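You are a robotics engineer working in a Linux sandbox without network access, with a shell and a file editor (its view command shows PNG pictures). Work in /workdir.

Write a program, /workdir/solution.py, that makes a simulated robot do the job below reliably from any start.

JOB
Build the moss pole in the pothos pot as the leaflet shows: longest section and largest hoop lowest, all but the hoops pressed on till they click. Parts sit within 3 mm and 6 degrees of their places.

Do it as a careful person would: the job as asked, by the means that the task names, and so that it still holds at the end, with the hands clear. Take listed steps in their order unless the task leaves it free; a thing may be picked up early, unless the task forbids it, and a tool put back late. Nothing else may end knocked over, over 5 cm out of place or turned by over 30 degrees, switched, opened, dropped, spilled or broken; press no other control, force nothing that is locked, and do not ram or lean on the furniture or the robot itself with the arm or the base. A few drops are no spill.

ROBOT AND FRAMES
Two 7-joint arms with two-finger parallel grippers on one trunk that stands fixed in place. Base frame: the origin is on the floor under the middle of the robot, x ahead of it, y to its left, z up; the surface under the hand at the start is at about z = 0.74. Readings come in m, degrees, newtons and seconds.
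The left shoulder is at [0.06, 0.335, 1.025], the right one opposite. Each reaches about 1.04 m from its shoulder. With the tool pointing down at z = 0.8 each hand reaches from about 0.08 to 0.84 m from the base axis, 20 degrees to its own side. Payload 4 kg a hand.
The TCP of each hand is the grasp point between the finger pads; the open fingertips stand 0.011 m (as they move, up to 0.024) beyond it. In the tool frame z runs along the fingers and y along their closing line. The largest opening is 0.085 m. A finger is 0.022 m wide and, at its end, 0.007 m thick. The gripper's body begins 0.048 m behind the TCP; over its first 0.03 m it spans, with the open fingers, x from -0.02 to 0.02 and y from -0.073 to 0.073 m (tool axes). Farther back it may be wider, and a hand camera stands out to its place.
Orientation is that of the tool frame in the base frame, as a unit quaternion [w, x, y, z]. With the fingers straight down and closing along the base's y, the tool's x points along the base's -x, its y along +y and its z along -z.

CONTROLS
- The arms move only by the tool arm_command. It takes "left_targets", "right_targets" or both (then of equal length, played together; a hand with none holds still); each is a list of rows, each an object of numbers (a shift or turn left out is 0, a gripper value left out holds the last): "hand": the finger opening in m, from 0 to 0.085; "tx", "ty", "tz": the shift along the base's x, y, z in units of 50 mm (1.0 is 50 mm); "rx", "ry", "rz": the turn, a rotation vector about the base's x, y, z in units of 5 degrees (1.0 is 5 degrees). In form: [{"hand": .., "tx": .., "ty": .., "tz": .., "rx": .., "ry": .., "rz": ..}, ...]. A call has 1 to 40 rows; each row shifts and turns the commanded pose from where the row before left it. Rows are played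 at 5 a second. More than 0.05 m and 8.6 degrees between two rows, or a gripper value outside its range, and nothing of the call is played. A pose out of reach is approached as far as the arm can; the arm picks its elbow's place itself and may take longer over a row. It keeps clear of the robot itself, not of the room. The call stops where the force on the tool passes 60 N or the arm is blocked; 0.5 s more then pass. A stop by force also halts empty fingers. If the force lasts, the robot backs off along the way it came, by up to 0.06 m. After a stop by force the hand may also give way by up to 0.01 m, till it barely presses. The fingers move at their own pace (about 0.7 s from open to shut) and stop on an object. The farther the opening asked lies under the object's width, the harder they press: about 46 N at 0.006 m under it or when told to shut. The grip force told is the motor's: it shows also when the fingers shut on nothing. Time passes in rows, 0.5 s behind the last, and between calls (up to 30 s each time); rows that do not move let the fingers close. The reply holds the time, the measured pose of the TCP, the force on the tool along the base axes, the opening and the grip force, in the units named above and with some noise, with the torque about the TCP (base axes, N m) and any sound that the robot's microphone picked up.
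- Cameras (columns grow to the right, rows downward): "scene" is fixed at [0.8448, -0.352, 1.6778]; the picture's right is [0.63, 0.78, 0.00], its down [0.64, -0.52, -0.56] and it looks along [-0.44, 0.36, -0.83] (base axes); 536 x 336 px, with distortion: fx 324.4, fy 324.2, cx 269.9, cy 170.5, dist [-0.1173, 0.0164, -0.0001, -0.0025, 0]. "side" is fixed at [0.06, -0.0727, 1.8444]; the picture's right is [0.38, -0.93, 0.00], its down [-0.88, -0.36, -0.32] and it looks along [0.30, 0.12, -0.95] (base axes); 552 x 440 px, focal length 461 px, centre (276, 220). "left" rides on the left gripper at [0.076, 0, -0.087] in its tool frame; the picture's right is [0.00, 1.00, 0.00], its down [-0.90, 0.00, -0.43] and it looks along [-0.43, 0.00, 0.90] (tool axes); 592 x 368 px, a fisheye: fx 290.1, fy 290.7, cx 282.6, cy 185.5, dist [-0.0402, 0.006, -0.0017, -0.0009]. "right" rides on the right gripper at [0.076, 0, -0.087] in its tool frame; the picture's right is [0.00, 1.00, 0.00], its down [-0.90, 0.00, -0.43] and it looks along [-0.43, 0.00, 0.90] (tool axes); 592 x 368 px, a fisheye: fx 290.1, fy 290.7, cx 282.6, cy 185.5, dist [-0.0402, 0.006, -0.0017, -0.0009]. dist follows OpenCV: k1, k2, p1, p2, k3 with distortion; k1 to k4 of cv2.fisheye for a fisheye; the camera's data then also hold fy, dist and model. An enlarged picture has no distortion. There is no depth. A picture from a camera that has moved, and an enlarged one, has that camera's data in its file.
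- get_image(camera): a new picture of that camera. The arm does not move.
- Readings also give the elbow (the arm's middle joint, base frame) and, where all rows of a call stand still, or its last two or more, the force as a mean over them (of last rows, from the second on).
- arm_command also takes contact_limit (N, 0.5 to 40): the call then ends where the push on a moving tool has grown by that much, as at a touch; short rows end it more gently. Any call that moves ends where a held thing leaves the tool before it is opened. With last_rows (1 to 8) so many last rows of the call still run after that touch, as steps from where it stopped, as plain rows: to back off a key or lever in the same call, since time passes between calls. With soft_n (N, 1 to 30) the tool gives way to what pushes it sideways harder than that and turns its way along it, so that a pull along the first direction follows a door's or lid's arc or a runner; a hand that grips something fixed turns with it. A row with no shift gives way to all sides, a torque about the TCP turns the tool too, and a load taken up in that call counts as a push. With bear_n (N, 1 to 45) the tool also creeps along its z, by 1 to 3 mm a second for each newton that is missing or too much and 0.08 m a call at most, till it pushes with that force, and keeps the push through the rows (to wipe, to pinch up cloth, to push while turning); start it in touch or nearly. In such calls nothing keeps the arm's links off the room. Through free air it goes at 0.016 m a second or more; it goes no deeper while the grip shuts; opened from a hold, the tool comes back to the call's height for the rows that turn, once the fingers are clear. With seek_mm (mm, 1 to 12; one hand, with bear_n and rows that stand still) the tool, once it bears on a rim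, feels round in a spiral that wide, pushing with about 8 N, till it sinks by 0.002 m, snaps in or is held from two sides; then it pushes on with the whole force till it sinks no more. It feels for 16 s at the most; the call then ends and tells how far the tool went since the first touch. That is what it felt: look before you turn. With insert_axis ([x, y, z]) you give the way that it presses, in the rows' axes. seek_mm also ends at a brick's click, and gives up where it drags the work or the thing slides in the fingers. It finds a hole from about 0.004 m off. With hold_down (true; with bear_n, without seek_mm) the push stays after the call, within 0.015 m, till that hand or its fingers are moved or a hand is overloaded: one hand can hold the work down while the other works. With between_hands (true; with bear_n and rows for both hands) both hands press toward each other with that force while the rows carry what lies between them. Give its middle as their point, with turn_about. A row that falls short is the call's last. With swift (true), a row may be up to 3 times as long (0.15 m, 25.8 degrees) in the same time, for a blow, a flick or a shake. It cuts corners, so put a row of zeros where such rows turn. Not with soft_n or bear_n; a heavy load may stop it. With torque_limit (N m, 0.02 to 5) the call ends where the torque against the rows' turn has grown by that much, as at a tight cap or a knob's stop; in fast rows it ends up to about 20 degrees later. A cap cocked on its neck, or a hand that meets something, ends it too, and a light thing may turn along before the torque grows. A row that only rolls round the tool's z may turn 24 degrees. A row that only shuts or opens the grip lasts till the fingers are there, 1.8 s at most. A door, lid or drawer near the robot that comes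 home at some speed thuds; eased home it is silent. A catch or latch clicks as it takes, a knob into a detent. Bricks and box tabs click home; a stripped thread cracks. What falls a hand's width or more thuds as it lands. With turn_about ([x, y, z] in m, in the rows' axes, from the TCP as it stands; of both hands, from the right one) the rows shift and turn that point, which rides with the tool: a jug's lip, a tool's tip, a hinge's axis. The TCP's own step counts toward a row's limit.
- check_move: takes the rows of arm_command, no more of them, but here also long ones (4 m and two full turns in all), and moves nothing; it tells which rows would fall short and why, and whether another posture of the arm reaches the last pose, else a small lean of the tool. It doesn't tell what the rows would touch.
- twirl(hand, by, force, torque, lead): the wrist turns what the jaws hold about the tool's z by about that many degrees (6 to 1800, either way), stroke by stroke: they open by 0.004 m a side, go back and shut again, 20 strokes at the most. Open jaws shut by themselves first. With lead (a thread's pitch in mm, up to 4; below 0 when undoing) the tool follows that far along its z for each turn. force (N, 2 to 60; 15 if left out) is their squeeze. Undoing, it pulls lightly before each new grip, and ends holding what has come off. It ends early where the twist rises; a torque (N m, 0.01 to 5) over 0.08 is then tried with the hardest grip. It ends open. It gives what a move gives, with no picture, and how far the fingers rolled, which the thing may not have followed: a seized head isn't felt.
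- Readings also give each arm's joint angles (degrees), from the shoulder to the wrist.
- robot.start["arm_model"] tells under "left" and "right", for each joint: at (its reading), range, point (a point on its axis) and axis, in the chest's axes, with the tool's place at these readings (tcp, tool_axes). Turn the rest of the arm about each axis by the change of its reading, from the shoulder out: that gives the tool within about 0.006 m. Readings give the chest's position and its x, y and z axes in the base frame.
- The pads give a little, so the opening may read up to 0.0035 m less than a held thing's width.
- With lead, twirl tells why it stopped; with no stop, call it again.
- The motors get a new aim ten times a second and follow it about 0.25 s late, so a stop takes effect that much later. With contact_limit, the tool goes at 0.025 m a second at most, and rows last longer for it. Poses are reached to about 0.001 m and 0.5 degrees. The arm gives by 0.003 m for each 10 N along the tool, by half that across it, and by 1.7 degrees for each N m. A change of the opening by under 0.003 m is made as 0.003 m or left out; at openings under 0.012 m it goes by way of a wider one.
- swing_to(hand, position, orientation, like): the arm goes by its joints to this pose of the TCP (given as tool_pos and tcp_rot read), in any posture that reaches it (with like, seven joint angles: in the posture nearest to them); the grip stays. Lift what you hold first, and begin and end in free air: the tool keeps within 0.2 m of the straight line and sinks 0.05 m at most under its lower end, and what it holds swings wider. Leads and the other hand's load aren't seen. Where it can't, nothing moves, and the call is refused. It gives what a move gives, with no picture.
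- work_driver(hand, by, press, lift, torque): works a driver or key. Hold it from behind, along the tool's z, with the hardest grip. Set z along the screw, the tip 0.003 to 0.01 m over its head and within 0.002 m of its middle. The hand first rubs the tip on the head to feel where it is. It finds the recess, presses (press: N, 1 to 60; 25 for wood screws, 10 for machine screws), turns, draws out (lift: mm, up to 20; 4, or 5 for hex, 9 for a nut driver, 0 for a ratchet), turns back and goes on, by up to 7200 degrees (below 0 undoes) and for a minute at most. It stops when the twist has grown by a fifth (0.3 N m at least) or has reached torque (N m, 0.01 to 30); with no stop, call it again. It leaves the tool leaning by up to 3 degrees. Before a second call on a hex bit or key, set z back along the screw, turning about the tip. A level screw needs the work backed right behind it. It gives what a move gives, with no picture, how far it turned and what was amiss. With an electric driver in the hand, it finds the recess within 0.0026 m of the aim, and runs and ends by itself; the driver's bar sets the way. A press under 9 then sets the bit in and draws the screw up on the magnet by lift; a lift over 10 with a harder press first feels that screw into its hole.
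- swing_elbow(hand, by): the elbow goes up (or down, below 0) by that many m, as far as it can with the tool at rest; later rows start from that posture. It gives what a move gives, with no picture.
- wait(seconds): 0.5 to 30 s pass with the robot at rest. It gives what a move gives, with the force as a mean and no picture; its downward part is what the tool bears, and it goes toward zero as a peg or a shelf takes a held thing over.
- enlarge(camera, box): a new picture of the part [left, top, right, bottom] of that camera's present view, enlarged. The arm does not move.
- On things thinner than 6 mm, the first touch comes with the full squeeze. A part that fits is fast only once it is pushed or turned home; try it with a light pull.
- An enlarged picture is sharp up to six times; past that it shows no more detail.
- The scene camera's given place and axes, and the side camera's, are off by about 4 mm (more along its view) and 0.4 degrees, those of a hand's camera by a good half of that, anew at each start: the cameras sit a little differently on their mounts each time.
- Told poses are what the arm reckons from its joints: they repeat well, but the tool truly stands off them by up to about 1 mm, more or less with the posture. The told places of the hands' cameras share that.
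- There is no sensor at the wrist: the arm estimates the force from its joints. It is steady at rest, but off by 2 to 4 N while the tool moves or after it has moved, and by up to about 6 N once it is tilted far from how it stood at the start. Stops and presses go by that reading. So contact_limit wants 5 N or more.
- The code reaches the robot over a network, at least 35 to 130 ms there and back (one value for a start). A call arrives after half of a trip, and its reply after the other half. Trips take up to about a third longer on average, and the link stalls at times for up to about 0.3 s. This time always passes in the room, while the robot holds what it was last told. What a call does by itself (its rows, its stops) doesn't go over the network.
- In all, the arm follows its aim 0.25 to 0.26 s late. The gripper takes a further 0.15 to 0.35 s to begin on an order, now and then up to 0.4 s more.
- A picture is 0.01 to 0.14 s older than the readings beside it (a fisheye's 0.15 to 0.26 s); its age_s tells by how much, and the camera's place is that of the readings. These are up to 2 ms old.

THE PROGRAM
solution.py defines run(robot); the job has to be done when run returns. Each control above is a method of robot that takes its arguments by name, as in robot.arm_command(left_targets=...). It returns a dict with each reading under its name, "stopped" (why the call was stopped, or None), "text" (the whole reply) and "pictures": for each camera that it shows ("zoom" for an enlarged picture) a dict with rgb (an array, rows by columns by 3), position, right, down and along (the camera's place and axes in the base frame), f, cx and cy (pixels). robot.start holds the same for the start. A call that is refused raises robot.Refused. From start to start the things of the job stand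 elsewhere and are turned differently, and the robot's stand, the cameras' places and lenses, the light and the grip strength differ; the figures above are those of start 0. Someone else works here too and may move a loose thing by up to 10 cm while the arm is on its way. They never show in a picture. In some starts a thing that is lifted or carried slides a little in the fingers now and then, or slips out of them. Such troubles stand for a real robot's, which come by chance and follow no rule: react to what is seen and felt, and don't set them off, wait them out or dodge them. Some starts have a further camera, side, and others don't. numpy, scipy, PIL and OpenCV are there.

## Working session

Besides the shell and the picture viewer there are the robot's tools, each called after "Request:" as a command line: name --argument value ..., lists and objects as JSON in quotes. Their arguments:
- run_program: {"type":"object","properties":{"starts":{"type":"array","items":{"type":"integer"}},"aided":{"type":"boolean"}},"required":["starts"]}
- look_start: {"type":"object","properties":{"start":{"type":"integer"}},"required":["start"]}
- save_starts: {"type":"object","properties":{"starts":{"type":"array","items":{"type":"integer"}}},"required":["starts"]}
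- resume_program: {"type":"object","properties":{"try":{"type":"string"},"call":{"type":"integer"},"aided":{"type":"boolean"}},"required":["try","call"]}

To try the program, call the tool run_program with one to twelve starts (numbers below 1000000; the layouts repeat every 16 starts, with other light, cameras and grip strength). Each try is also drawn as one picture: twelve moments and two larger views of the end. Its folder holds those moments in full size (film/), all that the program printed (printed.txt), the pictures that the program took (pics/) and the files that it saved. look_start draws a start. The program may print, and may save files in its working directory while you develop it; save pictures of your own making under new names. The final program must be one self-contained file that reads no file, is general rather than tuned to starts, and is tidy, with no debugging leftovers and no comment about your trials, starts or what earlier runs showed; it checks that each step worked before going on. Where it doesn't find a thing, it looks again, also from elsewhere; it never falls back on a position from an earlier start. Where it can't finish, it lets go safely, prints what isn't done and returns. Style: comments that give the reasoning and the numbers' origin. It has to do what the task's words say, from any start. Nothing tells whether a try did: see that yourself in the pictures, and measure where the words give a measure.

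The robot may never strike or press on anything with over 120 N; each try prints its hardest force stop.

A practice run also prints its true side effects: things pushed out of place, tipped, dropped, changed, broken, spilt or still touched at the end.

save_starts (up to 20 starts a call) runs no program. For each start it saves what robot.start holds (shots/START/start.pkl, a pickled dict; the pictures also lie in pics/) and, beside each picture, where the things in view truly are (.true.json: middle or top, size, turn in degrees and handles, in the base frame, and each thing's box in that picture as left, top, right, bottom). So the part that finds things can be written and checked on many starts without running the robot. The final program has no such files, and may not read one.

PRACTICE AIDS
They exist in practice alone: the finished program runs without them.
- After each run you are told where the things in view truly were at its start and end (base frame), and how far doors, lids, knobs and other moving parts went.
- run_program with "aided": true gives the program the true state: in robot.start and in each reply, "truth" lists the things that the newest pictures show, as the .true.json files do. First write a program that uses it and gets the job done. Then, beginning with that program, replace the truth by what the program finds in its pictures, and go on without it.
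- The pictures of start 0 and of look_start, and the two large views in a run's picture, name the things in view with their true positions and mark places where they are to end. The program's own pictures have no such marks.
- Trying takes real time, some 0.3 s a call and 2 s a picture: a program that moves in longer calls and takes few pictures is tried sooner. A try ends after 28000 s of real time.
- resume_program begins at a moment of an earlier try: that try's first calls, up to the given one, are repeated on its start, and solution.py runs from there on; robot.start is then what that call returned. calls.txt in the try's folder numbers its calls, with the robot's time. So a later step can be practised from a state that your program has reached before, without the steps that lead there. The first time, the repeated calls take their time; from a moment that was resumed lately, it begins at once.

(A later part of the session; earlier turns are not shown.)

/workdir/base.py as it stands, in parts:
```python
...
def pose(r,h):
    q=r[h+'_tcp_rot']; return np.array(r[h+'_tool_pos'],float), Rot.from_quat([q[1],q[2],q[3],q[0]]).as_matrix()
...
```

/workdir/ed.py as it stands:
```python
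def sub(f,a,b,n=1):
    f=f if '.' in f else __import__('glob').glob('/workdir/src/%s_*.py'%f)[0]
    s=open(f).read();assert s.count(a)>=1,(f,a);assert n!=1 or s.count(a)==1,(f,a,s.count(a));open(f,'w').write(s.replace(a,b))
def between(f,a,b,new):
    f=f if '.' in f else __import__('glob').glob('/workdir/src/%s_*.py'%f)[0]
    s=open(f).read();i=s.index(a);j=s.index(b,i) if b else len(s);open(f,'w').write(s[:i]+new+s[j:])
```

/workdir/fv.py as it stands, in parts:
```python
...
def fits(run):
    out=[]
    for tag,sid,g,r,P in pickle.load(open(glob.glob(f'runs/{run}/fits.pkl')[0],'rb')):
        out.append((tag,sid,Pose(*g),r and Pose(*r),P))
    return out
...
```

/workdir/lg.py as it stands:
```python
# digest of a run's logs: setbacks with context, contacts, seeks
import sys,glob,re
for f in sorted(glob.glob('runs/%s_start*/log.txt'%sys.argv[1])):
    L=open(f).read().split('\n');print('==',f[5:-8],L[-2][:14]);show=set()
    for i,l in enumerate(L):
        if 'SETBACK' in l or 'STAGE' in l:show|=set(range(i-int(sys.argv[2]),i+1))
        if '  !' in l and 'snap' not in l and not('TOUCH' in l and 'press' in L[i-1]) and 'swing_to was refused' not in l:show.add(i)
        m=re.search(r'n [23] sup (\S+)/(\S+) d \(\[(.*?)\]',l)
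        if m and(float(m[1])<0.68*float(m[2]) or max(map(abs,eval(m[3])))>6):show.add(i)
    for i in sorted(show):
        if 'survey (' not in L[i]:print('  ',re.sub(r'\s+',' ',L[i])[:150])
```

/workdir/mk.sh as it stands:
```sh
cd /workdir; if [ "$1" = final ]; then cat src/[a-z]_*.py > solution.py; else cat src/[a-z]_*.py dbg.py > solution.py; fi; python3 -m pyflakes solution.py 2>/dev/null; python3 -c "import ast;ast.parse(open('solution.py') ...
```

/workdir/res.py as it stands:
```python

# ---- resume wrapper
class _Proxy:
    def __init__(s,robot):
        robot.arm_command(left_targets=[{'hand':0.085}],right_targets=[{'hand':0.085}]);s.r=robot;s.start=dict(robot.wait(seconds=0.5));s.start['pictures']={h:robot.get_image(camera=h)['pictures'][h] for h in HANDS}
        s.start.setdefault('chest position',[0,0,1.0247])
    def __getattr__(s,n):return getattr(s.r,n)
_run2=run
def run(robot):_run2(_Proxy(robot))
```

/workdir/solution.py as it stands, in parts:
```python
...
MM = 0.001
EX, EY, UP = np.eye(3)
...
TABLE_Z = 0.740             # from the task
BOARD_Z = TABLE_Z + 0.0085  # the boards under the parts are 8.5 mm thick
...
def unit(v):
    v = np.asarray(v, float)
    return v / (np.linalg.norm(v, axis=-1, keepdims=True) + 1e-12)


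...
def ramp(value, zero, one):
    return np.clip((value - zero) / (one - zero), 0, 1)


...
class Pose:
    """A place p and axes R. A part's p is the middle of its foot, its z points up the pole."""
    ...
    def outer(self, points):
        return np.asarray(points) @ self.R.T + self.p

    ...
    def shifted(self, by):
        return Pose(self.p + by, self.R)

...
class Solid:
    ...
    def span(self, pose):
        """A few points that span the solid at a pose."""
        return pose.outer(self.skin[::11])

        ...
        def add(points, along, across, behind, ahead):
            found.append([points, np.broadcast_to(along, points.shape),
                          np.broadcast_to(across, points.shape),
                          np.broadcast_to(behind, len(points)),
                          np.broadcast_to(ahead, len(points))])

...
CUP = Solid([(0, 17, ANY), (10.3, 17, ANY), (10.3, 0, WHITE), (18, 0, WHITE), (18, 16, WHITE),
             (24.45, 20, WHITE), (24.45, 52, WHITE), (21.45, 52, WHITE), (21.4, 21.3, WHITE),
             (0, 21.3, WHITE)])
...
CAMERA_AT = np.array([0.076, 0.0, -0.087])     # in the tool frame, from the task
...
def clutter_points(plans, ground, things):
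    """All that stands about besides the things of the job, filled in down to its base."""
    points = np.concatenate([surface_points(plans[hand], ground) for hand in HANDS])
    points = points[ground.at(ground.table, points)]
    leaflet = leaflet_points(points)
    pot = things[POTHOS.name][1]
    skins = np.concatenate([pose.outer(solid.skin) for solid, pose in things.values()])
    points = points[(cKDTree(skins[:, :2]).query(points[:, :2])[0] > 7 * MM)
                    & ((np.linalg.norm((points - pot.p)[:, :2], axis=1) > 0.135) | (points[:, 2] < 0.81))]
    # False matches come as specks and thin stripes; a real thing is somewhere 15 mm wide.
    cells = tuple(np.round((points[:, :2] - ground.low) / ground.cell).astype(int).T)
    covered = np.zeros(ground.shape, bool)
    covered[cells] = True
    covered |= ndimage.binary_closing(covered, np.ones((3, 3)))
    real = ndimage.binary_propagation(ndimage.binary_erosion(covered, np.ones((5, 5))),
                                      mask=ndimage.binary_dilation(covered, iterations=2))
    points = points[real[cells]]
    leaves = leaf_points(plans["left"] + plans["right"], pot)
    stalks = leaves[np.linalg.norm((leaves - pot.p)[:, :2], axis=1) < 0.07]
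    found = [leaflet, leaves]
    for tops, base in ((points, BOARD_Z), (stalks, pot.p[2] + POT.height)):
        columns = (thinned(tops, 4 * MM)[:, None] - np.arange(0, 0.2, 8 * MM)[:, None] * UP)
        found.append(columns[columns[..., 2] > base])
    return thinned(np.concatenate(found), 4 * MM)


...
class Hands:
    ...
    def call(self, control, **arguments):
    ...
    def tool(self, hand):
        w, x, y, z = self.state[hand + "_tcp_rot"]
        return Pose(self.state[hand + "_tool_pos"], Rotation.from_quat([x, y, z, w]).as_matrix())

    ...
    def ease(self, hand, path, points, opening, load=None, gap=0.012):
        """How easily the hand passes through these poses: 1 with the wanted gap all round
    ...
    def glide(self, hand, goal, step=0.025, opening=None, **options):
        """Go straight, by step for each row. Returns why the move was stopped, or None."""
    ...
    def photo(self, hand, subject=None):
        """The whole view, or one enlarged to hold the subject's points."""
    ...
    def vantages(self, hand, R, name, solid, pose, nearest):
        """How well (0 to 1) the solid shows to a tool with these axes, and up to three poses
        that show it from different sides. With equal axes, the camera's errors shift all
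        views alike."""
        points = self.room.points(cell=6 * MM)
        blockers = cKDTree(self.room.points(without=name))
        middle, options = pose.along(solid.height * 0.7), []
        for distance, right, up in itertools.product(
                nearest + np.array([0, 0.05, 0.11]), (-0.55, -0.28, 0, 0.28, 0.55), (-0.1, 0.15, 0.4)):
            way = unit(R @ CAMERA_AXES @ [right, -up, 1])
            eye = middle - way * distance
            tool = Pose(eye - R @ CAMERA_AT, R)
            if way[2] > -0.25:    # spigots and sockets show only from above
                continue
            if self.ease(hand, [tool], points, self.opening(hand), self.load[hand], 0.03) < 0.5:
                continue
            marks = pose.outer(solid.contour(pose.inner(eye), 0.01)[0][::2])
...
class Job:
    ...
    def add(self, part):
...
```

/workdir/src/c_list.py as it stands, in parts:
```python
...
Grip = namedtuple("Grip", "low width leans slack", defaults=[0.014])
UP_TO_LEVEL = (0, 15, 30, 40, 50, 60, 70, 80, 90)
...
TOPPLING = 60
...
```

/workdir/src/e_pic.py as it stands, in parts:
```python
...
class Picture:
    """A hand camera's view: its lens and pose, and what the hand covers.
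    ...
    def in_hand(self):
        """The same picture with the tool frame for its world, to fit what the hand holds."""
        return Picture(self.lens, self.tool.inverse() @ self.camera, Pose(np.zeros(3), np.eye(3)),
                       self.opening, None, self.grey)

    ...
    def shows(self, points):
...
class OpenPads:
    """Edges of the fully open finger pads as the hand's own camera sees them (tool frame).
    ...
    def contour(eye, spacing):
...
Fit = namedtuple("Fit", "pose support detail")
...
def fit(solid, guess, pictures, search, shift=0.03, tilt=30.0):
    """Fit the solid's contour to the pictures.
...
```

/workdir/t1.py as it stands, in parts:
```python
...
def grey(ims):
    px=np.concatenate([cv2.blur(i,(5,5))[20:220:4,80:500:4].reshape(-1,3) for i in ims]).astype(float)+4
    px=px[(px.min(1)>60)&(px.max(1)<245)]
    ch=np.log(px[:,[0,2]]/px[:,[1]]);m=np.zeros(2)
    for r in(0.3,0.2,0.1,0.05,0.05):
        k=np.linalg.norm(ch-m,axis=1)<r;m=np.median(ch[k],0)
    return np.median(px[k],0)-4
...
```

Request:
run_program --starts '[2,9]' --aided true

```text
start 2: the program ran to its end; ended at 223 s after 126 calls; force stops 0; side effects: none; picture: runs/037_start2/film.png
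truly, at the start (base frame, m): potted pothos middle [0.484, 0.046, 0.815], turned -83.0 degrees; large hoop middle [0.546, -0.154, 0.756], turned -90.0 degrees; medium hoop middle [0.505, -0.296, 0.756], turned -78.0 degrees; small hoop middle [0.36, -0.157, 0.756], turned -54.0 degrees; black stake middle [0.63, 0.346, 0.763], turned 160.0 degrees; long coir section middle [0.471, 0.382, 0.771], turned 23.0 degrees; medium coir section middle [0.434, 0.454, 0.771], turned 98.0 degrees; short coir section middle [0.381, 0.223, 0.771], turned -3.0 degrees; white drip cup middle [0.371, -0.3, 0.775], turned -90.0 degrees; yellow lid middle [0.439, -0.418, 0.756], turned 161.0 degrees; right pole parts board middle [0.456, -0.276, 0.744], turned -90.0 degrees; left pole parts board middle [0.469, 0.342, 0.768], turned -94.0 degrees
truly, at the end (base frame, m): potted pothos middle [0.484, 0.046, 0.815], turned -83.0 degrees; large hoop middle [0.695, -0.309, 0.766], turned 149.0 degrees; medium hoop middle [0.505, -0.296, 0.756], turned -78.0 degrees; small hoop middle [0.36, -0.157, 0.756], turned -54.0 degrees; black stake middle [0.63, 0.346, 0.763], turned 160.0 degrees; long coir section middle [0.471, 0.382, 0.771], turned 23.0 degrees; medium coir section middle [0.434, 0.454, 0.771], turned 98.0 degrees; short coir section middle [0.381, 0.223, 0.771], turned -3.0 degrees; white drip cup middle [0.371, -0.3, 0.775], turned -90.0 degrees; yellow lid middle [0.439, -0.418, 0.756], turned 161.0 degrees; right pole parts board middle [0.456, -0.276, 0.744], turned -90.0 degrees; pole leaflet middle [0.764, 0.043, 0.873], turned -93.0 degrees; left pole parts board middle [0.469, 0.342, 0.768], turned -94.0 degrees; green tape gun middle [0.446, 0.698, 0.769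], turned 4.0 degrees
flip large hoop Setback('the right arm was stopped (right hand): the held thing left the tool; the commanded pose is now the measured one')
~~~~~^^^^^^^^^^^^^^^^^^^^^^^^^^^^^^^^^^^
  File "solution.py", line 1189, in travel
    raise Setback("the %s arm was %s" % (hand, stopped))
<run_path>.Setback: the right arm was stopped (right hand): the held thing left the tool; the commanded pose is now the measured one

During handling of the above exception, another exception occurred:

Traceback (most recent call last):
  File "solution.py", line 1934, in run
    try:_run(robot)
        ~~~~^^^^^^^
  File "solution.py", line 1950, in _run
    except (Setback,KeyError) as e:print('flip',p.name,repr(e));job.room.things[p.name]=(p.solid,job.pose_of(p));job.in_doubt=True;continue
                                                                                                 ~~~~~~~~~~~^^^
  File "solution.py", line 1518, in pose_of
    return self.room.things[part.name][1]
           ~~~~~~~~~~~~~~~~^^^^^^^^^^^
KeyError: 'large hoop'

start 9: the program ran to its end; ended at 805 s after 468 calls; force stops 0; side effects: none; picture: runs/037_start9/film.png
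truly, at the start (base frame, m): potted pothos middle [0.541, 0.136, 0.815], turned -101.0 degrees; large hoop middle [0.619, -0.096, 0.756], turned 117.0 degrees; medium hoop middle [0.567, -0.243, 0.756], turned -92.0 degrees; small hoop middle [0.451, -0.062, 0.756], turned -75.0 degrees; black stake middle [0.622, 0.313, 0.772], turned -95.0 degrees; long coir section middle [0.464, 0.51, 0.772], turned 92.0 degrees; medium coir section middle [0.46, 0.571, 0.771], turned -120.0 degrees; short coir section middle [0.34, 0.523, 0.772], turned -117.0 degrees; white drip cup middle [0.414, -0.186, 0.775], turned -92.0 degrees; yellow lid middle [0.38, -0.28, 0.756], turned -151.0 degrees; right pole parts board middle [0.5, -0.163, 0.744], turned -92.0 degrees; left pole parts board middle [0.478, 0.44, 0.768], turned -88.0 degrees; pole leaflet middle [0.817, 0.17, 0.873], turned -89.0 degrees
truly, at the end (base frame, m): potted pothos middle [0.541, 0.136, 0.815], turned -101.0 degrees; large hoop middle [0.732, -0.179, 0.747], turned -20.0 degrees; medium hoop middle [0.567, -0.243, 0.756], turned -92.0 degrees; small hoop middle [0.565, -0.09, 0.756], turned -14.0 degrees; black stake middle [0.622, 0.313, 0.772], turned -95.0 degrees; long coir section middle [0.464, 0.51, 0.772], turned 92.0 degrees; medium coir section middle [0.46, 0.571, 0.771], turned -120.0 degrees; short coir section middle [0.34, 0.523, 0.772], turned -117.0 degrees; white drip cup middle [0.414, -0.186, 0.775], turned -92.0 degrees; yellow lid middle [0.38, -0.28, 0.756], turned -151.0 degrees; right pole parts board middle [0.5, -0.163, 0.744], turned -92.0 degrees; pole leaflet middle [0.817, 0.17, 0.873], turned -89.0 degrees; left pole parts board middle [0.478, 0.44, 0.768],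 turned -88.0 degrees
   true [('large hoop', [0.589, -0.123, 0.756], 180)]
survey [589.4, -123.1, 760.8] tilt 179.9
large hoop [588.8, -123.2, 762.4] tilt 180.0
   true [('large hoop', [0.732, -0.179, 0.747], 0)]
large hoop Setback('the large hoop is not where it should be')
survey [732.0, -178.8, 738.5] tilt 0.7
large hoop [731.4, -178.9, 739.3] tilt 0.2
   true [('small hoop', [0.565, -0.09, 0.756], 0)]
survey [565.0, -90.0, 748.4] tilt 1.2
small hoop [564.4, -89.7, 748.5] tilt 0.3
```

```bash
cd /workdir; sh mk.sh; cat res.py >> solution.py; tail -2 runs/037_start2/calls.txt
```

```text
125 221.1 s swing_to
126 223.1 s swing_to
```

View /workdir/runs/037_start2/film.png

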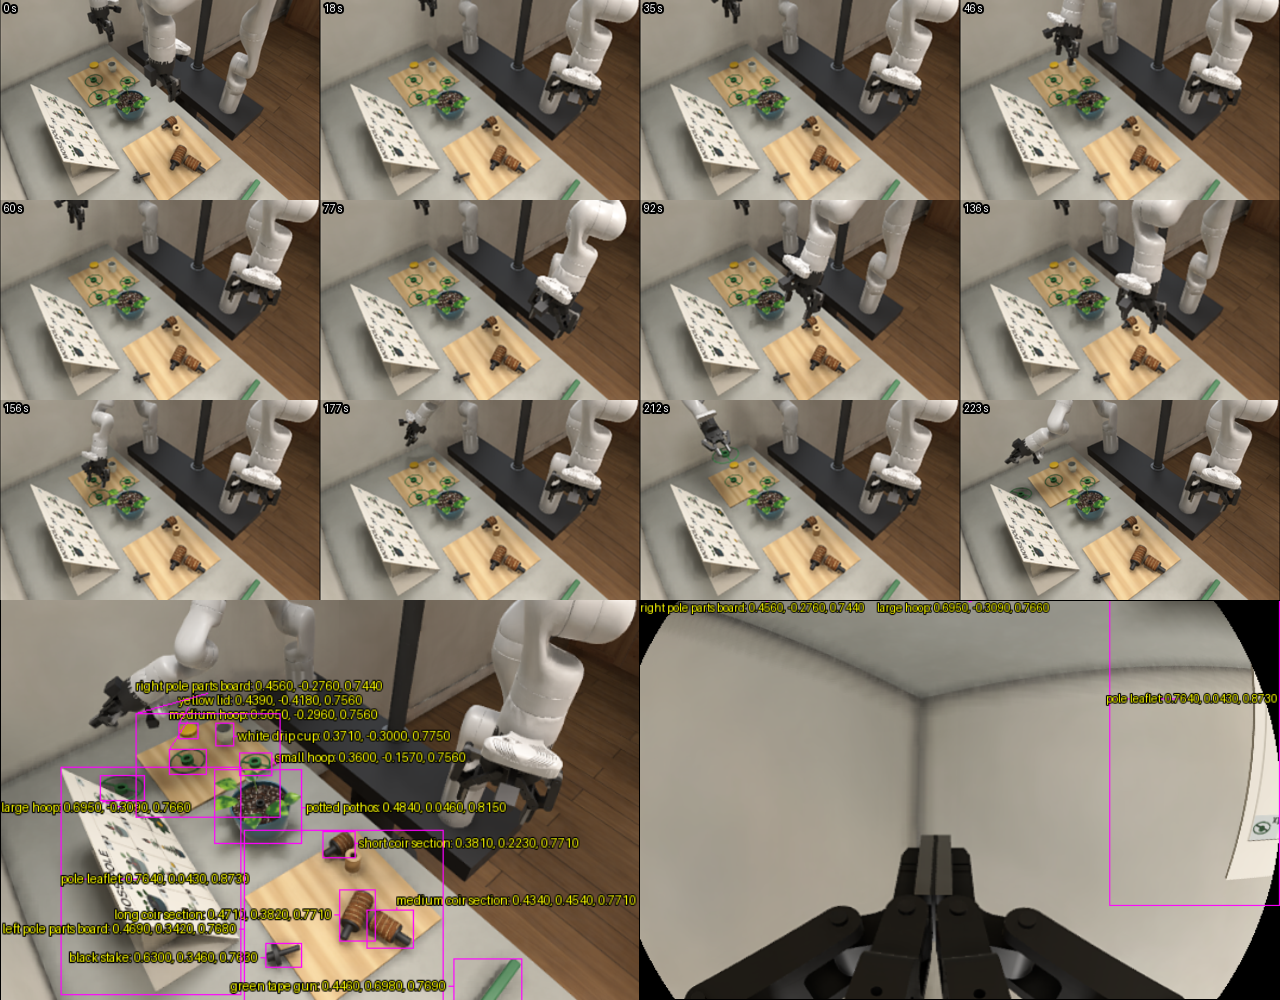

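Request:
resume_program --try "037_start2" --call 126

```text
start 2: the program ran to its end; ended at 1972 s after 1179 calls; force stops 0; side effects: none; picture: runs/038_start2/film.png
truly, at the start (base frame, m): potted pothos middle [0.484, 0.046, 0.815], turned -83.0 degrees; large hoop middle [0.546, -0.154, 0.756], turned -90.0 degrees; medium hoop middle [0.505, -0.296, 0.756], turned -78.0 degrees; small hoop middle [0.36, -0.157, 0.756], turned -54.0 degrees; black stake middle [0.63, 0.346, 0.763], turned 160.0 degrees; long coir section middle [0.471, 0.382, 0.771], turned 23.0 degrees; medium coir section middle [0.434, 0.454, 0.771], turned 98.0 degrees; short coir section middle [0.381, 0.223, 0.771], turned -3.0 degrees; white drip cup middle [0.371, -0.3, 0.775], turned -90.0 degrees; yellow lid middle [0.439, -0.418, 0.756], turned 161.0 degrees; right pole parts board middle [0.456, -0.276, 0.744], turned -90.0 degrees; left pole parts board middle [0.469, 0.342, 0.768], turned -94.0 degrees
truly, at the end (base frame, m): potted pothos middle [0.484, 0.046, 0.815], turned -83.0 degrees; large hoop middle [0.464, 0.034, 0.923], turned 44.0 degrees; medium hoop middle [0.463, 0.034, 0.999], turned 80.0 degrees; small hoop middle [0.464, 0.034, 1.058], turned -175.0 degrees; black stake middle [0.463, 0.034, 0.817], turned -174.0 degrees; long coir section middle [0.463, 0.034, 0.891], turned 180.0 degrees; medium coir section middle [0.463, 0.034, 0.977], turned 95.0 degrees; short coir section middle [0.463, 0.034, 1.044], turned -176.0 degrees; white drip cup middle [0.463, 0.034, 1.092], turned 60.0 degrees; yellow lid middle [0.463, 0.034, 1.116], turned -41.0 degrees; right pole parts board middle [0.456, -0.276, 0.744],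 turned -90.0 degrees; left pole parts board middle [0.469, 0.342, 0.768], turned -94.0 degrees; green tape gun middle [0.446, 0.698, 0.769], turned 4.0 degrees
truly, parts that move: brown carton right top flap turns from 90 (shut) to 0 (open) degrees: -0 at the start, -0 to -0 on the way, -0 at the end; brown carton right wall turns from 90 (shut) to 0 (open) degrees: 2 at the start, 2 to 2 on the way, 2 at the end; brown carton right bottom flap turns from 90 (shut) to 0 (open) degrees: -0 at the start, -0 to -0 on the way, -0 at the end; brown carton back wall turns from 90 (shut) to 0 (open) degrees: 178 at the start, 178 to 178 on the way, 178 at the end; brown carton back bottom flap turns from 90 (shut) to 0 (open) degrees: 0 at the start, 0 to 0 on the way, 0 at the end; brown carton back top flap turns from 90 (shut) to 0 (open) degrees: 0 at the start, 0 to 0 on the way, 0 at the end
large hoop: the large hoop is not where it should be
medium section: lifting the medium section was stopped
lid: the right arm was stopped (right hand): the held thing left the tool; the commanded pose is now the measured one
The moss pole is built.
```

```bash
cd /workdir; python3 lg.py 038 2 | cut -c1-140 | head -50; rm -rf src_038; cp -r src src_038; sh mk.sh final; awk 'length>105' solution.py | wc -l;  awk 'length>100' solution.py | wc -l; awk '{ if (length>m) m=length } END {print m}' solution.py; cat > lint.py <<'EOF'
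import ast,re,sys
src=open('solution.py').read();T=ast.parse(src)
defs=set()
for n in ast.walk(T):
    if isinstance(n,(ast.FunctionDef,ast.ClassDef)):defs.add(n.name)
    if isinstance(n,ast.Name) and isinstance(n.ctx,ast.Store):defs.add(n.id)
    if isinstance(n,ast.Attribute) and isinstance(n.ctx,ast.Store):defs.add(n.attr)
    if isinstance(n,ast.alias):defs.add(n.asname or n.name)
    if isinstance(n,ast.arg):defs.add(n.arg)
uses={n.id for n in ast.walk(T) if isinstance(n,ast.Name) and isinstance(n.ctx,ast.Load)}|{n.attr for n in ast.walk(T) if isinstance(n,ast.Attribute) and isinstance(n.ctx,ast.Load)}
print('unused',sorted(d for d in defs-uses if not d.startswith('__')))
import builtins
print('undefined',sorted({n.id for n in ast.walk(T) if isinstance(n,ast.Name) and isinstance(n.ctx,ast.Load)}-defs-set(dir(builtins))-{h.name for h in ast.walk(T) if isinstance(h,ast.ExceptHandler)}))
for f in ast.walk(T):
    if isinstance(f,ast.FunctionDef):
        st={n.id for n in ast.walk(f) if isinstance(n,ast.Name) and isinstance(n.ctx,ast.Store)}|{a.arg for a in f.args.args}
        ld={n.id for n in ast.walk(f) if isinstance(n,ast.Name) and isinstance(n.ctx,ast.Load)}
        if st-ld-{'_','self'}:print(f.name,st-ld-{'_','self'})
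EOF
python3 lint.py
```

```text
== 038_start2 1966.3 #1172 <
    604.2 #258 ! arm_command row 10 (left hand): TOUCH None [('left', [0.2, -0.2, 3.6], 0.0176)]
    661.4 #298 find F15 n 3 sup 0.83/0.70 d ([-1.4, -0.7, 0.8], 0.6) 0.93
    661.4 #298 < inspect [701.6, -308.9, 753.4] tilt 179.8
    661.4 #298 < choose_pick STAGE right m-0.7 w36 slack14 th120v tilt60 exit0
    710.8 #317 ! arm_command row 22 (right hand): TOUCH None [('right', [-0.7, 0.9, 4.6], 0.036)]
    714.3 #319 > inspect large hoop
    737.0 #334 find F17 n 3 sup 0.08/0.70 d None 1.00
    737.0 #334 SETBACK the large hoop is not where it should be
    986.0 #499 last F26 sup 0.63 [-0.8, 1.5, -0.4]
    995.8 #506 ! arm_command row 8 (left hand): the held thing left the tool None [('left', [0.1, 0.0, -1.0], 0.0)]
    995.8 #506 SETBACK lifting the medium section was stopped
   1431.3 #804 ! arm_command row 10 (left hand): TOUCH None [('left', [-0.1, -0.5, 3.0], 0.0176)]
   1738.3 #1014 find F65 n 1 sup 0.55/0.56 d ([-0.2, -0.5, 1.2], 1.1) 
   1744.3 #1016 ! swing_to ght hand): the held thing left the tool thud [('right', [0.6, 0.7, 0.4], 0.0448)]
   1744.3 #1016 SETBACK the right arm was stopped (right hand): the held thing left the tool; the commanded pose is now the measured one
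10
45
111
unused ['_', 'total']
undefined []
mean_layers {'total'}
contour {'spacing'}
```

```bash
cd /workdir; grep -n '.\{101,\}' src/*.py | cut -c5-140
```

```text
c_list.py:25:Part = namedtuple("Part", "name solid fitted tilts rests support grips seat press short", defaults=[0])
c_list.py:30:    grips = [Grip((length + 4.5) * MM, 0.018, UP_TO_LEVEL), Grip((length - 26) * MM, 0.045, PAST_LEVEL),
c_list.py:31:             Grip((length + 10) * MM, 0.018, UP_TO_LEVEL, 6 * MM), Grip(6 * MM, 0.045, PAST_LEVEL[6:], 8 * MM)]
c_list.py:39:    return Part(name, Solid(HUB, ring), Solid(HUB_ON_SPIGOT, ring), (0, 14, 180), (0, TOPPLING, 180),
c_list.py:45:               Grip(0.058, 0.018, UP_TO_LEVEL, 6 * MM), Grip(7 * MM, 0.012, PAST_LEVEL[-3:] + FROM_THE_FOOT)]
c_list.py:49:LID_GRIPS = [Grip(3 * MM, 0.056, (0, 12, 20, 28)), Grip(3 * MM, 0.056, (40, 55)), overturned_grip(0.056)]
c_list.py:52:    # The stake's pin is 44 mm long; it slides down the last 18 mm, so the hand stays over the leaves.
e_pic.py:38:        ramp(yellow * np.maximum(bright, 1), 0.45, 0.8) * ramp(red, -0.05, 0.08) * ramp(red, 0.45, 0.33),
e_pic.py:87:        return cv2.remap(cv2.GaussianBlur(patch, (0, 0), blur + 0.1), np.float32(pixels - low), None,
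e_pic.py:185:    return edges.strength * np.exp(-0.5 * miss ** 2 / (edges.noise ** 2 + slack ** 2)[:, None]), miss
e_pic.py:223:            stiffness = (edges.slope.T * weight.sum(2)[:, None]) @ edges.slope + np.diag(spread ** -2)
e_pic.py:230:    return Fit(pose, on_edge[edges.outline].sum() / (edges.outline.sum() + 10), (on_edge - 0.3).sum())
e_pic.py:243:        trial = fit(solid, Pose(middle - R[:, 2] * solid.height / 2, R), pictures, 10 * MM, tilt=tilt)
f_survey.py:40:        start = (self.eye[:2] + (grid.low - self.eye[:2]) * stretch - self.grid.low) / self.grid.cell
f_survey.py:135:    leaves = ndimage.binary_opening(np.take_along_axis(leafy, best[None], 0)[0] > 0.5, np.ones((4, 4)))
f_survey.py:148:        near = np.abs(foot - bins[np.convolve(counts, [1, 1, 1], "same").argmax()] - 2 * MM) < 6 * MM
f_survey.py:156:    return back * (distance + up * lean[0]) + UP * (TABLE_Z + up * lean[1]) + across * (middle + side)
f_survey.py:173:        self.table = (places @ self.front[0] > self.front[1]) & (places @ self.wall[0] < self.wall[1])
f_survey.py:174:        wood = self.table & (np.abs(red - 0.15) < 0.08) & (np.abs(yellow - 0.28) < 0.14) & (bright > 0.7)
f_survey.py:179:                cv2.fillConvexPoly(board, np.int32(cv2.boxPoints(cv2.minAreaRect(outline)).round()), 1)
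f_survey.py:201:        best, attitude, poses = np.zeros((rows, columns), np.float32), np.zeros((rows, columns), int), []
f_survey.py:206:                pose = Pose((BOARD_Z - 3 * MM - lowest) * UP - R[:, 2] * [1, 1, 0] * solid.height / 2, R)
f_survey.py:208:                keep = np.flatnonzero((behind == ANY) | (ahead == ANY) | (solid is CUP and tilt == 0))
f_survey.py:220:                        count_it(score, self.colours[level, c, i:i + rows, j:j + columns], out=score)
f_survey.py:228:        return [poses[attitude[tuple(peak)]].shifted(self.places(peak + margin, 0.0)) for peak in peaks]
f_survey.py:239:                    & ((np.linalg.norm((points - pot.p)[:, :2], axis=1) > 0.135) | (points[:, 2] < 0.81))]
f_survey.py:277:            fits.append((result.support / part.support * (1 - 0.4 * ramp(distance, 0.2, 0.5)), part, result))
h_hands.py:99:        count = int(np.clip(max(np.linalg.norm(shift) / step, np.linalg.norm(twist) / 5), 0, 39)) + 1
h_hands.py:153:            postures = (arm.posture(end.shifted(UP * by + inwards * share)) for share in (0, 0.1, 0.2))
h_hands.py:212:        return Picture(self.lens[hand], camera, tool, self.opening(hand), self.load[hand], self.grey[hand])
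h_hands.py:225:            lens = self.call("enlarge", camera=hand, box=box.astype(int).tolist())["pictures"]["zoom"]
h_hands.py:250:                nearest + np.array([0, 0.05, 0.11]), (-0.55, -0.28, 0, 0.28, 0.55), (-0.1, 0.15, 0.4)):
h_hands.py:259:            rays = marks[:, None] + unit(eye - marks)[:, None] * np.arange(0.012, 0.15, 5 * MM)[:, None]
h_hands.py:261:            options.append(((self.view(hand, tool).shows(marks) & ~blocked).mean(), distance, way, tool))
i_plan.py:89:                grasps += [(Pick(fondness + liking[hand], hand, grip, hold, None), (hand, rank, lean, side))
i_plan.py:139:                best = max(best, self._parking_at(tilt, hand, grip, hold), key=lambda option: option[0])
i_plan.py:145:        resting = [Pose(np.zeros(3), axes(leaning(tilt, 0)) @ turn(UP, roll)) for roll in range(0, 360, 5)]
i_plan.py:171:                if self.hands.ease(hand, path, self._around(place), grip.width + grip.slack, gap=0.01) < 0.5:
i_plan.py:186:        covered = np.linalg.norm((self.points - pose.p)[:, :2], axis=1) < 0.012    # the spigot in it
i_plan.py:189:        for hand, lean, yaw in itertools.product(HANDS, (0, 10, -10, 18, -18, 26, -26), range(0, 360, 30)):
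j_job.py:53:                    pad_views.append(hands.photo(hand, tool.outer(OpenPads.contour(CAMERA_AT, 0)[0])))
j_job.py:140:            guesses = [Pose(pads.p, turn(EY, by)) @ pads.inverse() @ before for by in range(-90, 91, 15)]
j_job.py:141:            view = hands.photo(hand, np.concatenate([solid.span(tool @ g) for g in guesses])).in_hand()
j_job.py:142:            best = max((fit(solid, g, [view], 0.012) for g in guesses), key=lambda result: result.support)
j_job.py:301:        hands.glide(hand, tool.shifted(-UP * (part.short + 6 * MM)), 3 * MM, contact_limit=TOUCH - 2)
```

```bash
cd /workdir; sh mk.sh final; cp solution.py v/before.py; cat > e2.py <<'EOF'
import glob
def brk(f,start,at,col=None):
    """break the line that begins with start just before `at`"""
    p=glob.glob(f'src/{f}_*.py')[0];L=open(p).read().split('\n')
    ix=[i for i,l in enumerate(L) if l.strip().startswith(start) and len(l)>100];assert len(ix)==1,(start,ix)
    l=L[ix[0]];k=l.rindex(at);head=l[:k].rstrip();st=[]
    for j,c in enumerate(head):
        if c in '([':st.append(j)
        elif c in ')]' and st:st.pop()
    if col is None:col=st[-1]+1 if st else len(l)-len(l.lstrip())
    L[ix[0]]=head+'\n'+' '*col+l[k:];assert col+len(l[k:])<=100 and len(head)<=100,(start,col+len(l[k:]))
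    open(p,'w').write('\n'.join(L))
from ed import sub
brk('c','Part = named','defaults')
brk('c','grips = [Grip((length + 4.5)','Grip((length - 26)')
brk('c','Grip((length + 10)','Grip(6 * MM')
sub('c','''(0, 14, 180), (0, TOPPLING, 180),
                0.7, grips''','''(0, 14, 180),
                (0, TOPPLING, 180), 0.7, grips''')
brk('c','Grip(0.058, 0.018, UP_TO_LEVEL, 6','Grip(7')
brk('c','LID_GRIPS','overturned_grip')
sub('c',"# The stake's pin is 44 mm long; it slides down the last 18 mm, so the hand stays over the leaves.","# The stake's 44 mm pin slides down the last 18 mm by itself: the hand stays over the leaves.")
brk('e','ramp(yellow * np.max','* ramp(red, 0.45')
sub('e','''np.float32(pixels - low), None,
                         cv2.INTER''','''np.float32(pixels - low),
                         None, cv2.INTER''')
sub('e','''    return edges.strength * np.exp(-0.5 * miss ** 2 / (edges.noise ** 2 + slack ** 2)[:, None]), miss''','''    variance = (edges.noise ** 2 + slack ** 2)[:, None]
    return edges.strength * np.exp(-0.5 * miss ** 2 / variance), miss''')
sub('e','''            stiffness = (edges.slope.T * weight.sum(2)[:, None]) @ edges.slope + np.diag(spread ** -2)''','''            stiffness = ((edges.slope.T * weight.sum(2)[:, None]) @ edges.slope
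                         + np.diag(spread ** -2))''')
brk('e','return Fit(pose, on_edge','(on_edge - 0.3)')
brk('e','trial = fit','10 * MM')
sub('f','''start = (self.eye[:2] + (grid.low - self.eye[:2]) * stretch - self.grid.low) / self.grid.cell''','''corner = self.eye[:2] + (grid.low - self.eye[:2]) * stretch
        start = (corner - self.grid.low) / self.grid.cell''')
brk('f','leaves = ndimage','np.ones((4, 4))')
sub('f','''near = np.abs(foot - bins[np.convolve(counts, [1, 1, 1], "same").argmax()] - 2 * MM) < 6 * MM''','''fullest = bins[np.convolve(counts, [1, 1, 1], "same").argmax()]
        near = np.abs(foot - fullest - 2 * MM) < 6 * MM''')
sub('f','''return back * (distance + up * lean[0]) + UP * (TABLE_Z + up * lean[1]) + across * (middle + side)''','''return (back * (distance + up * lean[0]) + UP * (TABLE_Z + up * lean[1])
            + across * (middle + side))''')
sub('f','''self.table = (places @ self.front[0] > self.front[1]) & (places @ self.wall[0] < self.wall[1])''','''self.table = ((places @ self.front[0] > self.front[1])
                      & (places @ self.wall[0] < self.wall[1]))''')
sub('f','''wood = self.table & (np.abs(red - 0.15) < 0.08) & (np.abs(yellow - 0.28) < 0.14) & (bright > 0.7)''','''wood = (self.table & (np.abs(red - 0.15) < 0.08) & (np.abs(yellow - 0.28) < 0.14)
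                & (bright > 0.7))''')
sub('f','''cv2.fillConvexPoly(board, np.int32(cv2.boxPoints(cv2.minAreaRect(outline)).round()), 1)''','''corners = cv2.boxPoints(cv2.minAreaRect(outline))
                cv2.fillConvexPoly(board, np.int32(corners.round()), 1)''')
sub('f','''best, attitude, poses = np.zeros((rows, columns), np.float32), np.zeros((rows, columns), int), []''','''best, attitude = np.zeros((rows, columns), np.float32), np.zeros((rows, columns), int)
        poses = []''')
brk('f','pose = Pose((BOARD_Z','- R[:, 2] * [1')
brk('f','keep = np.flatnonzero','| (solid is CUP')
brk('f','count_it(score','out=score')
brk('f','return [poses[attitude','for peak')
sub('f','''    points = points[(cKDTree(skins[:, :2]).query(points[:, :2])[0] > 7 * MM)
                    & ((np.linalg.norm((points - pot.p)[:, :2], axis=1) > 0.135) | (points[:, 2] < 0.81))]''','''    from_pot = np.linalg.norm((points - pot.p)[:, :2], axis=1)
    points = points[(cKDTree(skins[:, :2]).query(points[:, :2])[0] > 7 * MM)
                    & ((from_pot > 0.135) | (points[:, 2] < 0.81))]''')
sub('f','''fits.append((result.support / part.support * (1 - 0.4 * ramp(distance, 0.2, 0.5)), part, result))''','''score = result.support / part.support * (1 - 0.4 * ramp(distance, 0.2, 0.5))
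            fits.append((score, part, result))''')
sub('h','''count = int(np.clip(max(np.linalg.norm(shift) / step, np.linalg.norm(twist) / 5), 0, 39)) + 1''','''count = int(min(max(np.linalg.norm(shift) / step, np.linalg.norm(twist) / 5), 39)) + 1''')
brk('h','postures = (arm','for share')
brk('h','return Picture(self.lens','self.grey[hand]')
sub('h','''lens = self.call("enlarge", camera=hand, box=box.astype(int).tolist())["pictures"]["zoom"]''','''reply = self.call("enlarge", camera=hand, box=box.astype(int).tolist())
            lens = reply["pictures"]["zoom"]''')
sub('h','''        for distance, right, up in itertools.product(
                nearest + np.array([0, 0.05, 0.11]), (-0.55, -0.28, 0, 0.28, 0.55), (-0.1, 0.15, 0.4)):''','''        for distance, right, up in itertools.product(nearest + np.array([0, 0.05, 0.11]),
                                                     (-0.55, -0.28, 0, 0.28, 0.55),
                                                     (-0.1, 0.15, 0.4)):''')
sub('h','''rays = marks[:, None] + unit(eye - marks)[:, None] * np.arange(0.012, 0.15, 5 * MM)[:, None]''','''steps = np.arange(0.012, 0.15, 5 * MM)[:, None]
            rays = marks[:, None] + unit(eye - marks)[:, None] * steps''')
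sub('h','''options.append(((self.view(hand, tool).shows(marks) & ~blocked).mean(), distance, way, tool))''','''share = (self.view(hand, tool).shows(marks) & ~blocked).mean()
            options.append((share, distance, way, tool))''')
brk('i','grasps += [(Pick','(hand, rank')
brk('i','best = max(best, self._parking_at','key=')
brk('i','resting = [Pose','for roll')
brk('i','if self.hands.ease(hand, path, self._around','gap=0.01')
sub('i','''        covered = np.linalg.norm((self.points - pose.p)[:, :2], axis=1) < 0.012    # the spigot in it
        points = self.points[(self.points[:, 2] > pose.p[2] - 0.05) & ~covered]''','''        spigot_in_it = np.linalg.norm((self.points - pose.p)[:, :2], axis=1) < 0.012
        points = self.points[(self.points[:, 2] > pose.p[2] - 0.05) & ~spigot_in_it]''')
brk('i','for hand, lean, yaw in itertools','range(0, 360, 30)')
sub('j','''                    pad_views.append(hands.photo(hand, tool.outer(OpenPads.contour(CAMERA_AT, 0)[0])))''','''                    pads = tool.outer(OpenPads.contour(CAMERA_AT, 0)[0])
                    pad_views.append(hands.photo(hand, pads))''')
brk('j','guesses = [Pose(pads','for by')
sub('j','''view = hands.photo(hand, np.concatenate([solid.span(tool @ g) for g in guesses])).in_hand()''','''subject = np.concatenate([solid.span(tool @ guess) for guess in guesses])
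            view = hands.photo(hand, subject).in_hand()''')
sub('j','''best = max((fit(solid, g, [view], 0.012) for g in guesses), key=lambda result: result.support)''','''best = max((fit(solid, guess, [view], 0.012) for guess in guesses),
                       key=lambda result: result.support)''')
brk('j','hands.glide(hand, tool.shifted(-UP * (part.short','contact_limit')
EOF
python3 e2.py; sh mk.sh final; grep -n '.\{101,\}' src/*.py | cut -c5-140; python3 lint.py; python3 - <<'EOF'
import ast,difflib
a,b=[ast.unparse(ast.parse(open(f).read())).split('\n') for f in('v/before.py','solution.py')]
print('\n'.join(l[:150] for l in difflib.unified_diff(a,b,n=0,lineterm='') if l[0] in '+' ))
EOF
cat src/c_list.py; sed -n '/^def hand_hides/,$p' src/e_pic.py | grep -c . ; grep -n "^# ------" -B3 solution.py | grep -v "^--" | head -50 | cut -c1-80
```

```text
unused ['_', 'total']
undefined []
mean_layers {'total'}
contour {'spacing'}
+++ 
+    variance = (edges.noise ** 2 + slack ** 2)[:, None]
+    return (edges.strength * np.exp(-0.5 * miss ** 2 / variance), miss)
+        corner = self.eye[:2] + (grid.low - self.eye[:2]) * stretch
+        start = (corner - self.grid.low) / self.grid.cell
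+        fullest = bins[np.convolve(counts, [1, 1, 1], 'same').argmax()]
+        near = np.abs(foot - fullest - 2 * MM) < 6 * MM
+                corners = cv2.boxPoints(cv2.minAreaRect(outline))
+                cv2.fillConvexPoly(board, np.int32(corners.round()), 1)
+        best, attitude = (np.zeros((rows, columns), np.float32), np.zeros((rows, columns), int))
+        poses = []
+    from_pot = np.linalg.norm((points - pot.p)[:, :2], axis=1)
+    points = points[(cKDTree(skins[:, :2]).query(points[:, :2])[0] > 7 * MM) & ((from_pot > 0.135) | (points[:, 2] < 0.81))]
+            score = result.support / part.support * (1 - 0.4 * ramp(distance, 0.2, 0.5))
+            fits.append((score, part, result))
+        count = int(min(max(np.linalg.norm(shift) / step, np.linalg.norm(twist) / 5), 39)) + 1
+            reply = self.call('enlarge', camera=hand, box=box.astype(int).tolist())
+            lens = reply['pictures']['zoom']
+            steps = np.arange(0.012, 0.15, 5 * MM)[:, None]
+            rays = marks[:, None] + unit(eye - marks)[:, None] * steps
+            share = (self.view(hand, tool).shows(marks) & ~blocked).mean()
+            options.append((share, distance, way, tool))
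+        spigot_in_it = np.linalg.norm((self.points - pose.p)[:, :2], axis=1) < 0.012
+        points = self.points[(self.points[:, 2] > pose.p[2] - 0.05) & ~spigot_in_it]
+                    pads = tool.outer(OpenPads.contour(CAMERA_AT, 0)[0])
+                    pad_views.append(hands.photo(hand, pads))
+            subject = np.concatenate([solid.span(tool @ guess) for guess in guesses])
+            view = hands.photo(hand, subject).in_hand()
+            best = max((fit(solid, guess, [view], 0.012) for guess in guesses), key=lambda result: result.support)

# A place to hold a part: the height on it of the pads' lowest corner, its width there, the
# leans of the tool from the part's axis that keep the fingers off the rest of it, and by how
# much the fingers open wider. The better grips are listed first.
Grip = namedtuple("Grip", "low width leans slack", defaults=[0.014])
UP_TO_LEVEL = (0, 15, 30, 40, 50, 60, 70, 80, 90)
PAST_LEVEL = UP_TO_LEVEL + (105, 120)
FROM_THE_FOOT = (135, 150, 165, 180)

# An overturned hoop or lid is taken 120 degrees from its axis, stood on its rim at this tilt
# and let go. It then falls on its foot; the lid would do so from up to 70 degrees.
TOPPLING = 60


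def overturned_grip(width):
    return Grip(-0.0195, width, (120, 150))    # the pads then end 11.5 mm beyond the part's foot


# solid, fitted: its shape when loose, and what shows of it on the pole.
# tilts: how it may lie, also across a board's edge; rests: how it may be laid on flat ground.
# support: the share of its outline that a right fit usually finds; wrong fits get a third.
# seat: the height on it at which the next part's foot ends.
# press: the height on it at which the shut fingertips press it home; None for a hoop.
# short: how far above its seat it may be let go.
Part = namedtuple("Part", "name solid fitted tilts rests support grips seat press short",
                  defaults=[0])


def section(name, length):
    solid = section_solid(length)
    grips = [Grip((length + 4.5) * MM, 0.018, UP_TO_LEVEL),
             Grip((length - 26) * MM, 0.045, PAST_LEVEL),
             Grip((length + 10) * MM, 0.018, UP_TO_LEVEL, 6 * MM),
             Grip(6 * MM, 0.045, PAST_LEVEL[6:], 8 * MM)]
    return Part(name, solid, solid, (90, 0), (90,), 0.55, grips, length * MM, solid.height)


def hoop(name, radius):
    ring = (radius, 2.6, 2.4)
    grips = [Grip(2.5 * MM, 0.036, (0, 12, 24)), Grip(5 * MM, 0.036, (0, 12, 24)),
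             overturned_grip(0.036)]
    return Part(name, Solid(HUB, ring), Solid(HUB_ON_SPIGOT, ring), (0, 14, 180),
                (0, TOPPLING, 180), 0.7, grips, 0.014, None)


# Fingers stay 4 mm off the shoulder under a spigot: touched there, a lying part shoots away.
STAKE_GRIPS = [Grip(0.058, 0.018, UP_TO_LEVEL), Grip(0.039, 0.045, PAST_LEVEL + FROM_THE_FOOT[:2]),
               Grip(0.058, 0.018, UP_TO_LEVEL, 6 * MM),
               Grip(7 * MM, 0.012, PAST_LEVEL[-3:] + FROM_THE_FOOT)]
STAKE_TILTS = (68.5, 90, 133)    # on its pin, on its collar's rim, on its spigot
# The cup's last grip is for when it stands upside down.
CUP_GRIPS = [Grip(0.026, 0.0485, PAST_LEVEL), Grip(0.017, 0.0485, (120, 135, 150))]
LID_GRIPS = [Grip(3 * MM, 0.056, (0, 12, 20, 28)), Grip(3 * MM, 0.056, (40, 55)),
             overturned_grip(0.056)]
POTHOS = Part("pot", POT, POT, (0,), (), 0.3, [], 0.0421, None)
PARTS = [    # in the leaflet's order
    # The stake's 44 mm pin slides down the last 18 mm by itself: the hand stays over the leaves.
    Part("stake", Solid(STAKE_PIN + STAKE_HEAD), Solid([(0, 44, BLACK)] + STAKE_HEAD), STAKE_TILTS,
         STAKE_TILTS, 0.6, STAKE_GRIPS, 0.0539, 0.0692, 0.018),
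    section("long section", 80), hoop("large hoop", 57.85),
    section("medium section", 62), hoop("medium hoop", 49.85),
    section("short section", 44), hoop("small hoop", 41.85),
    # The cup is pressed on its floor: open fingers on its rim would fold at about 18 N.
    Part("cup", CUP, CUP, (0, 75, 90, 180), (0, 90), 0.7, CUP_GRIPS, 0.042, 0.0213),
    Part("lid", LID, LID, (0, 15, 180), (0, TOPPLING, 180), 0.7, LID_GRIPS, 0.015, 0.015)]
148
27-    """A step did not work; the caller looks again and tries anew."""
28-
29-
30:# ---------------------------------------------------------------- geometry
105-        return self.p + self.z * distance
106-
107-
108:# ---------------------------------------------------------------- the parts
310-    Part("cup", CUP, CUP, (0, 75, 90, 180), (0, 90), 0.7, CUP_GRIPS, 0.042, 
311-    Part("lid", LID, LID, (0, 15, 180), (0, TOPPLING, 180), 0.7, LID_GRIPS, 
312-
313:# ---------------------------------------------------------------- the robot
415-                return joints
416-        return None
417-
418:# ---------------------------------------------------------------- pictures 
676-    green = ndimage.gaussian_filter1d(green, 1.5, mode="wrap")
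677-    return Pose(pose.p, pose.R @ turn(UP, ways[green.argmax()]))
678-
679:# ---------------------------------------------------------------- the table
977-
978-
979-
980:# ---------------------------------------------------------------- what is i
1026-                     (self.wall[1] - skin @ self.wall[0]).min()]
1027-        return min(gaps)
1028-
1029:# ---------------------------------------------------------------- moving a
1319-
1320-
1321-
1322:# ---------------------------------------------------------------- choosing
1525-        return max(options, key=lambda option: option[0])[1:] if options el
1526-
1527-
1528:# ---------------------------------------------------------------- the job
```

```bash
cd /workdir; python3 - <<'EOF'
import glob
fs=sorted(glob.glob('src/[a-z]_*.py'))
for i,f in enumerate(fs):
    s=open(f).read().strip('\n')+'\n'
    if i: s=('\n' if 'c_list' in f else '\n\n')+s
    open(f,'w').write(s)
EOF
sh mk.sh final; python3 lint.py; grep -c '' solution.py; grep -n -i "start\b\|trial\|earlier\|debug" solution.py | grep '#\|"""' ; python3 -c "
import runpy;runpy.run_path('solution.py');print('ok')"; cp solution.py v/final_039.py
```

```text
unused ['_', 'total']
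undefined []
mean_layers {'total'}
contour {'spacing'}
1910
372:    """Kinematics of one arm, with the lengths and ranges of robot.start["arm_model"]."""
602:    """For trial moves of the solid: the weight of each edge, and how far off it then lies."""
ok
```

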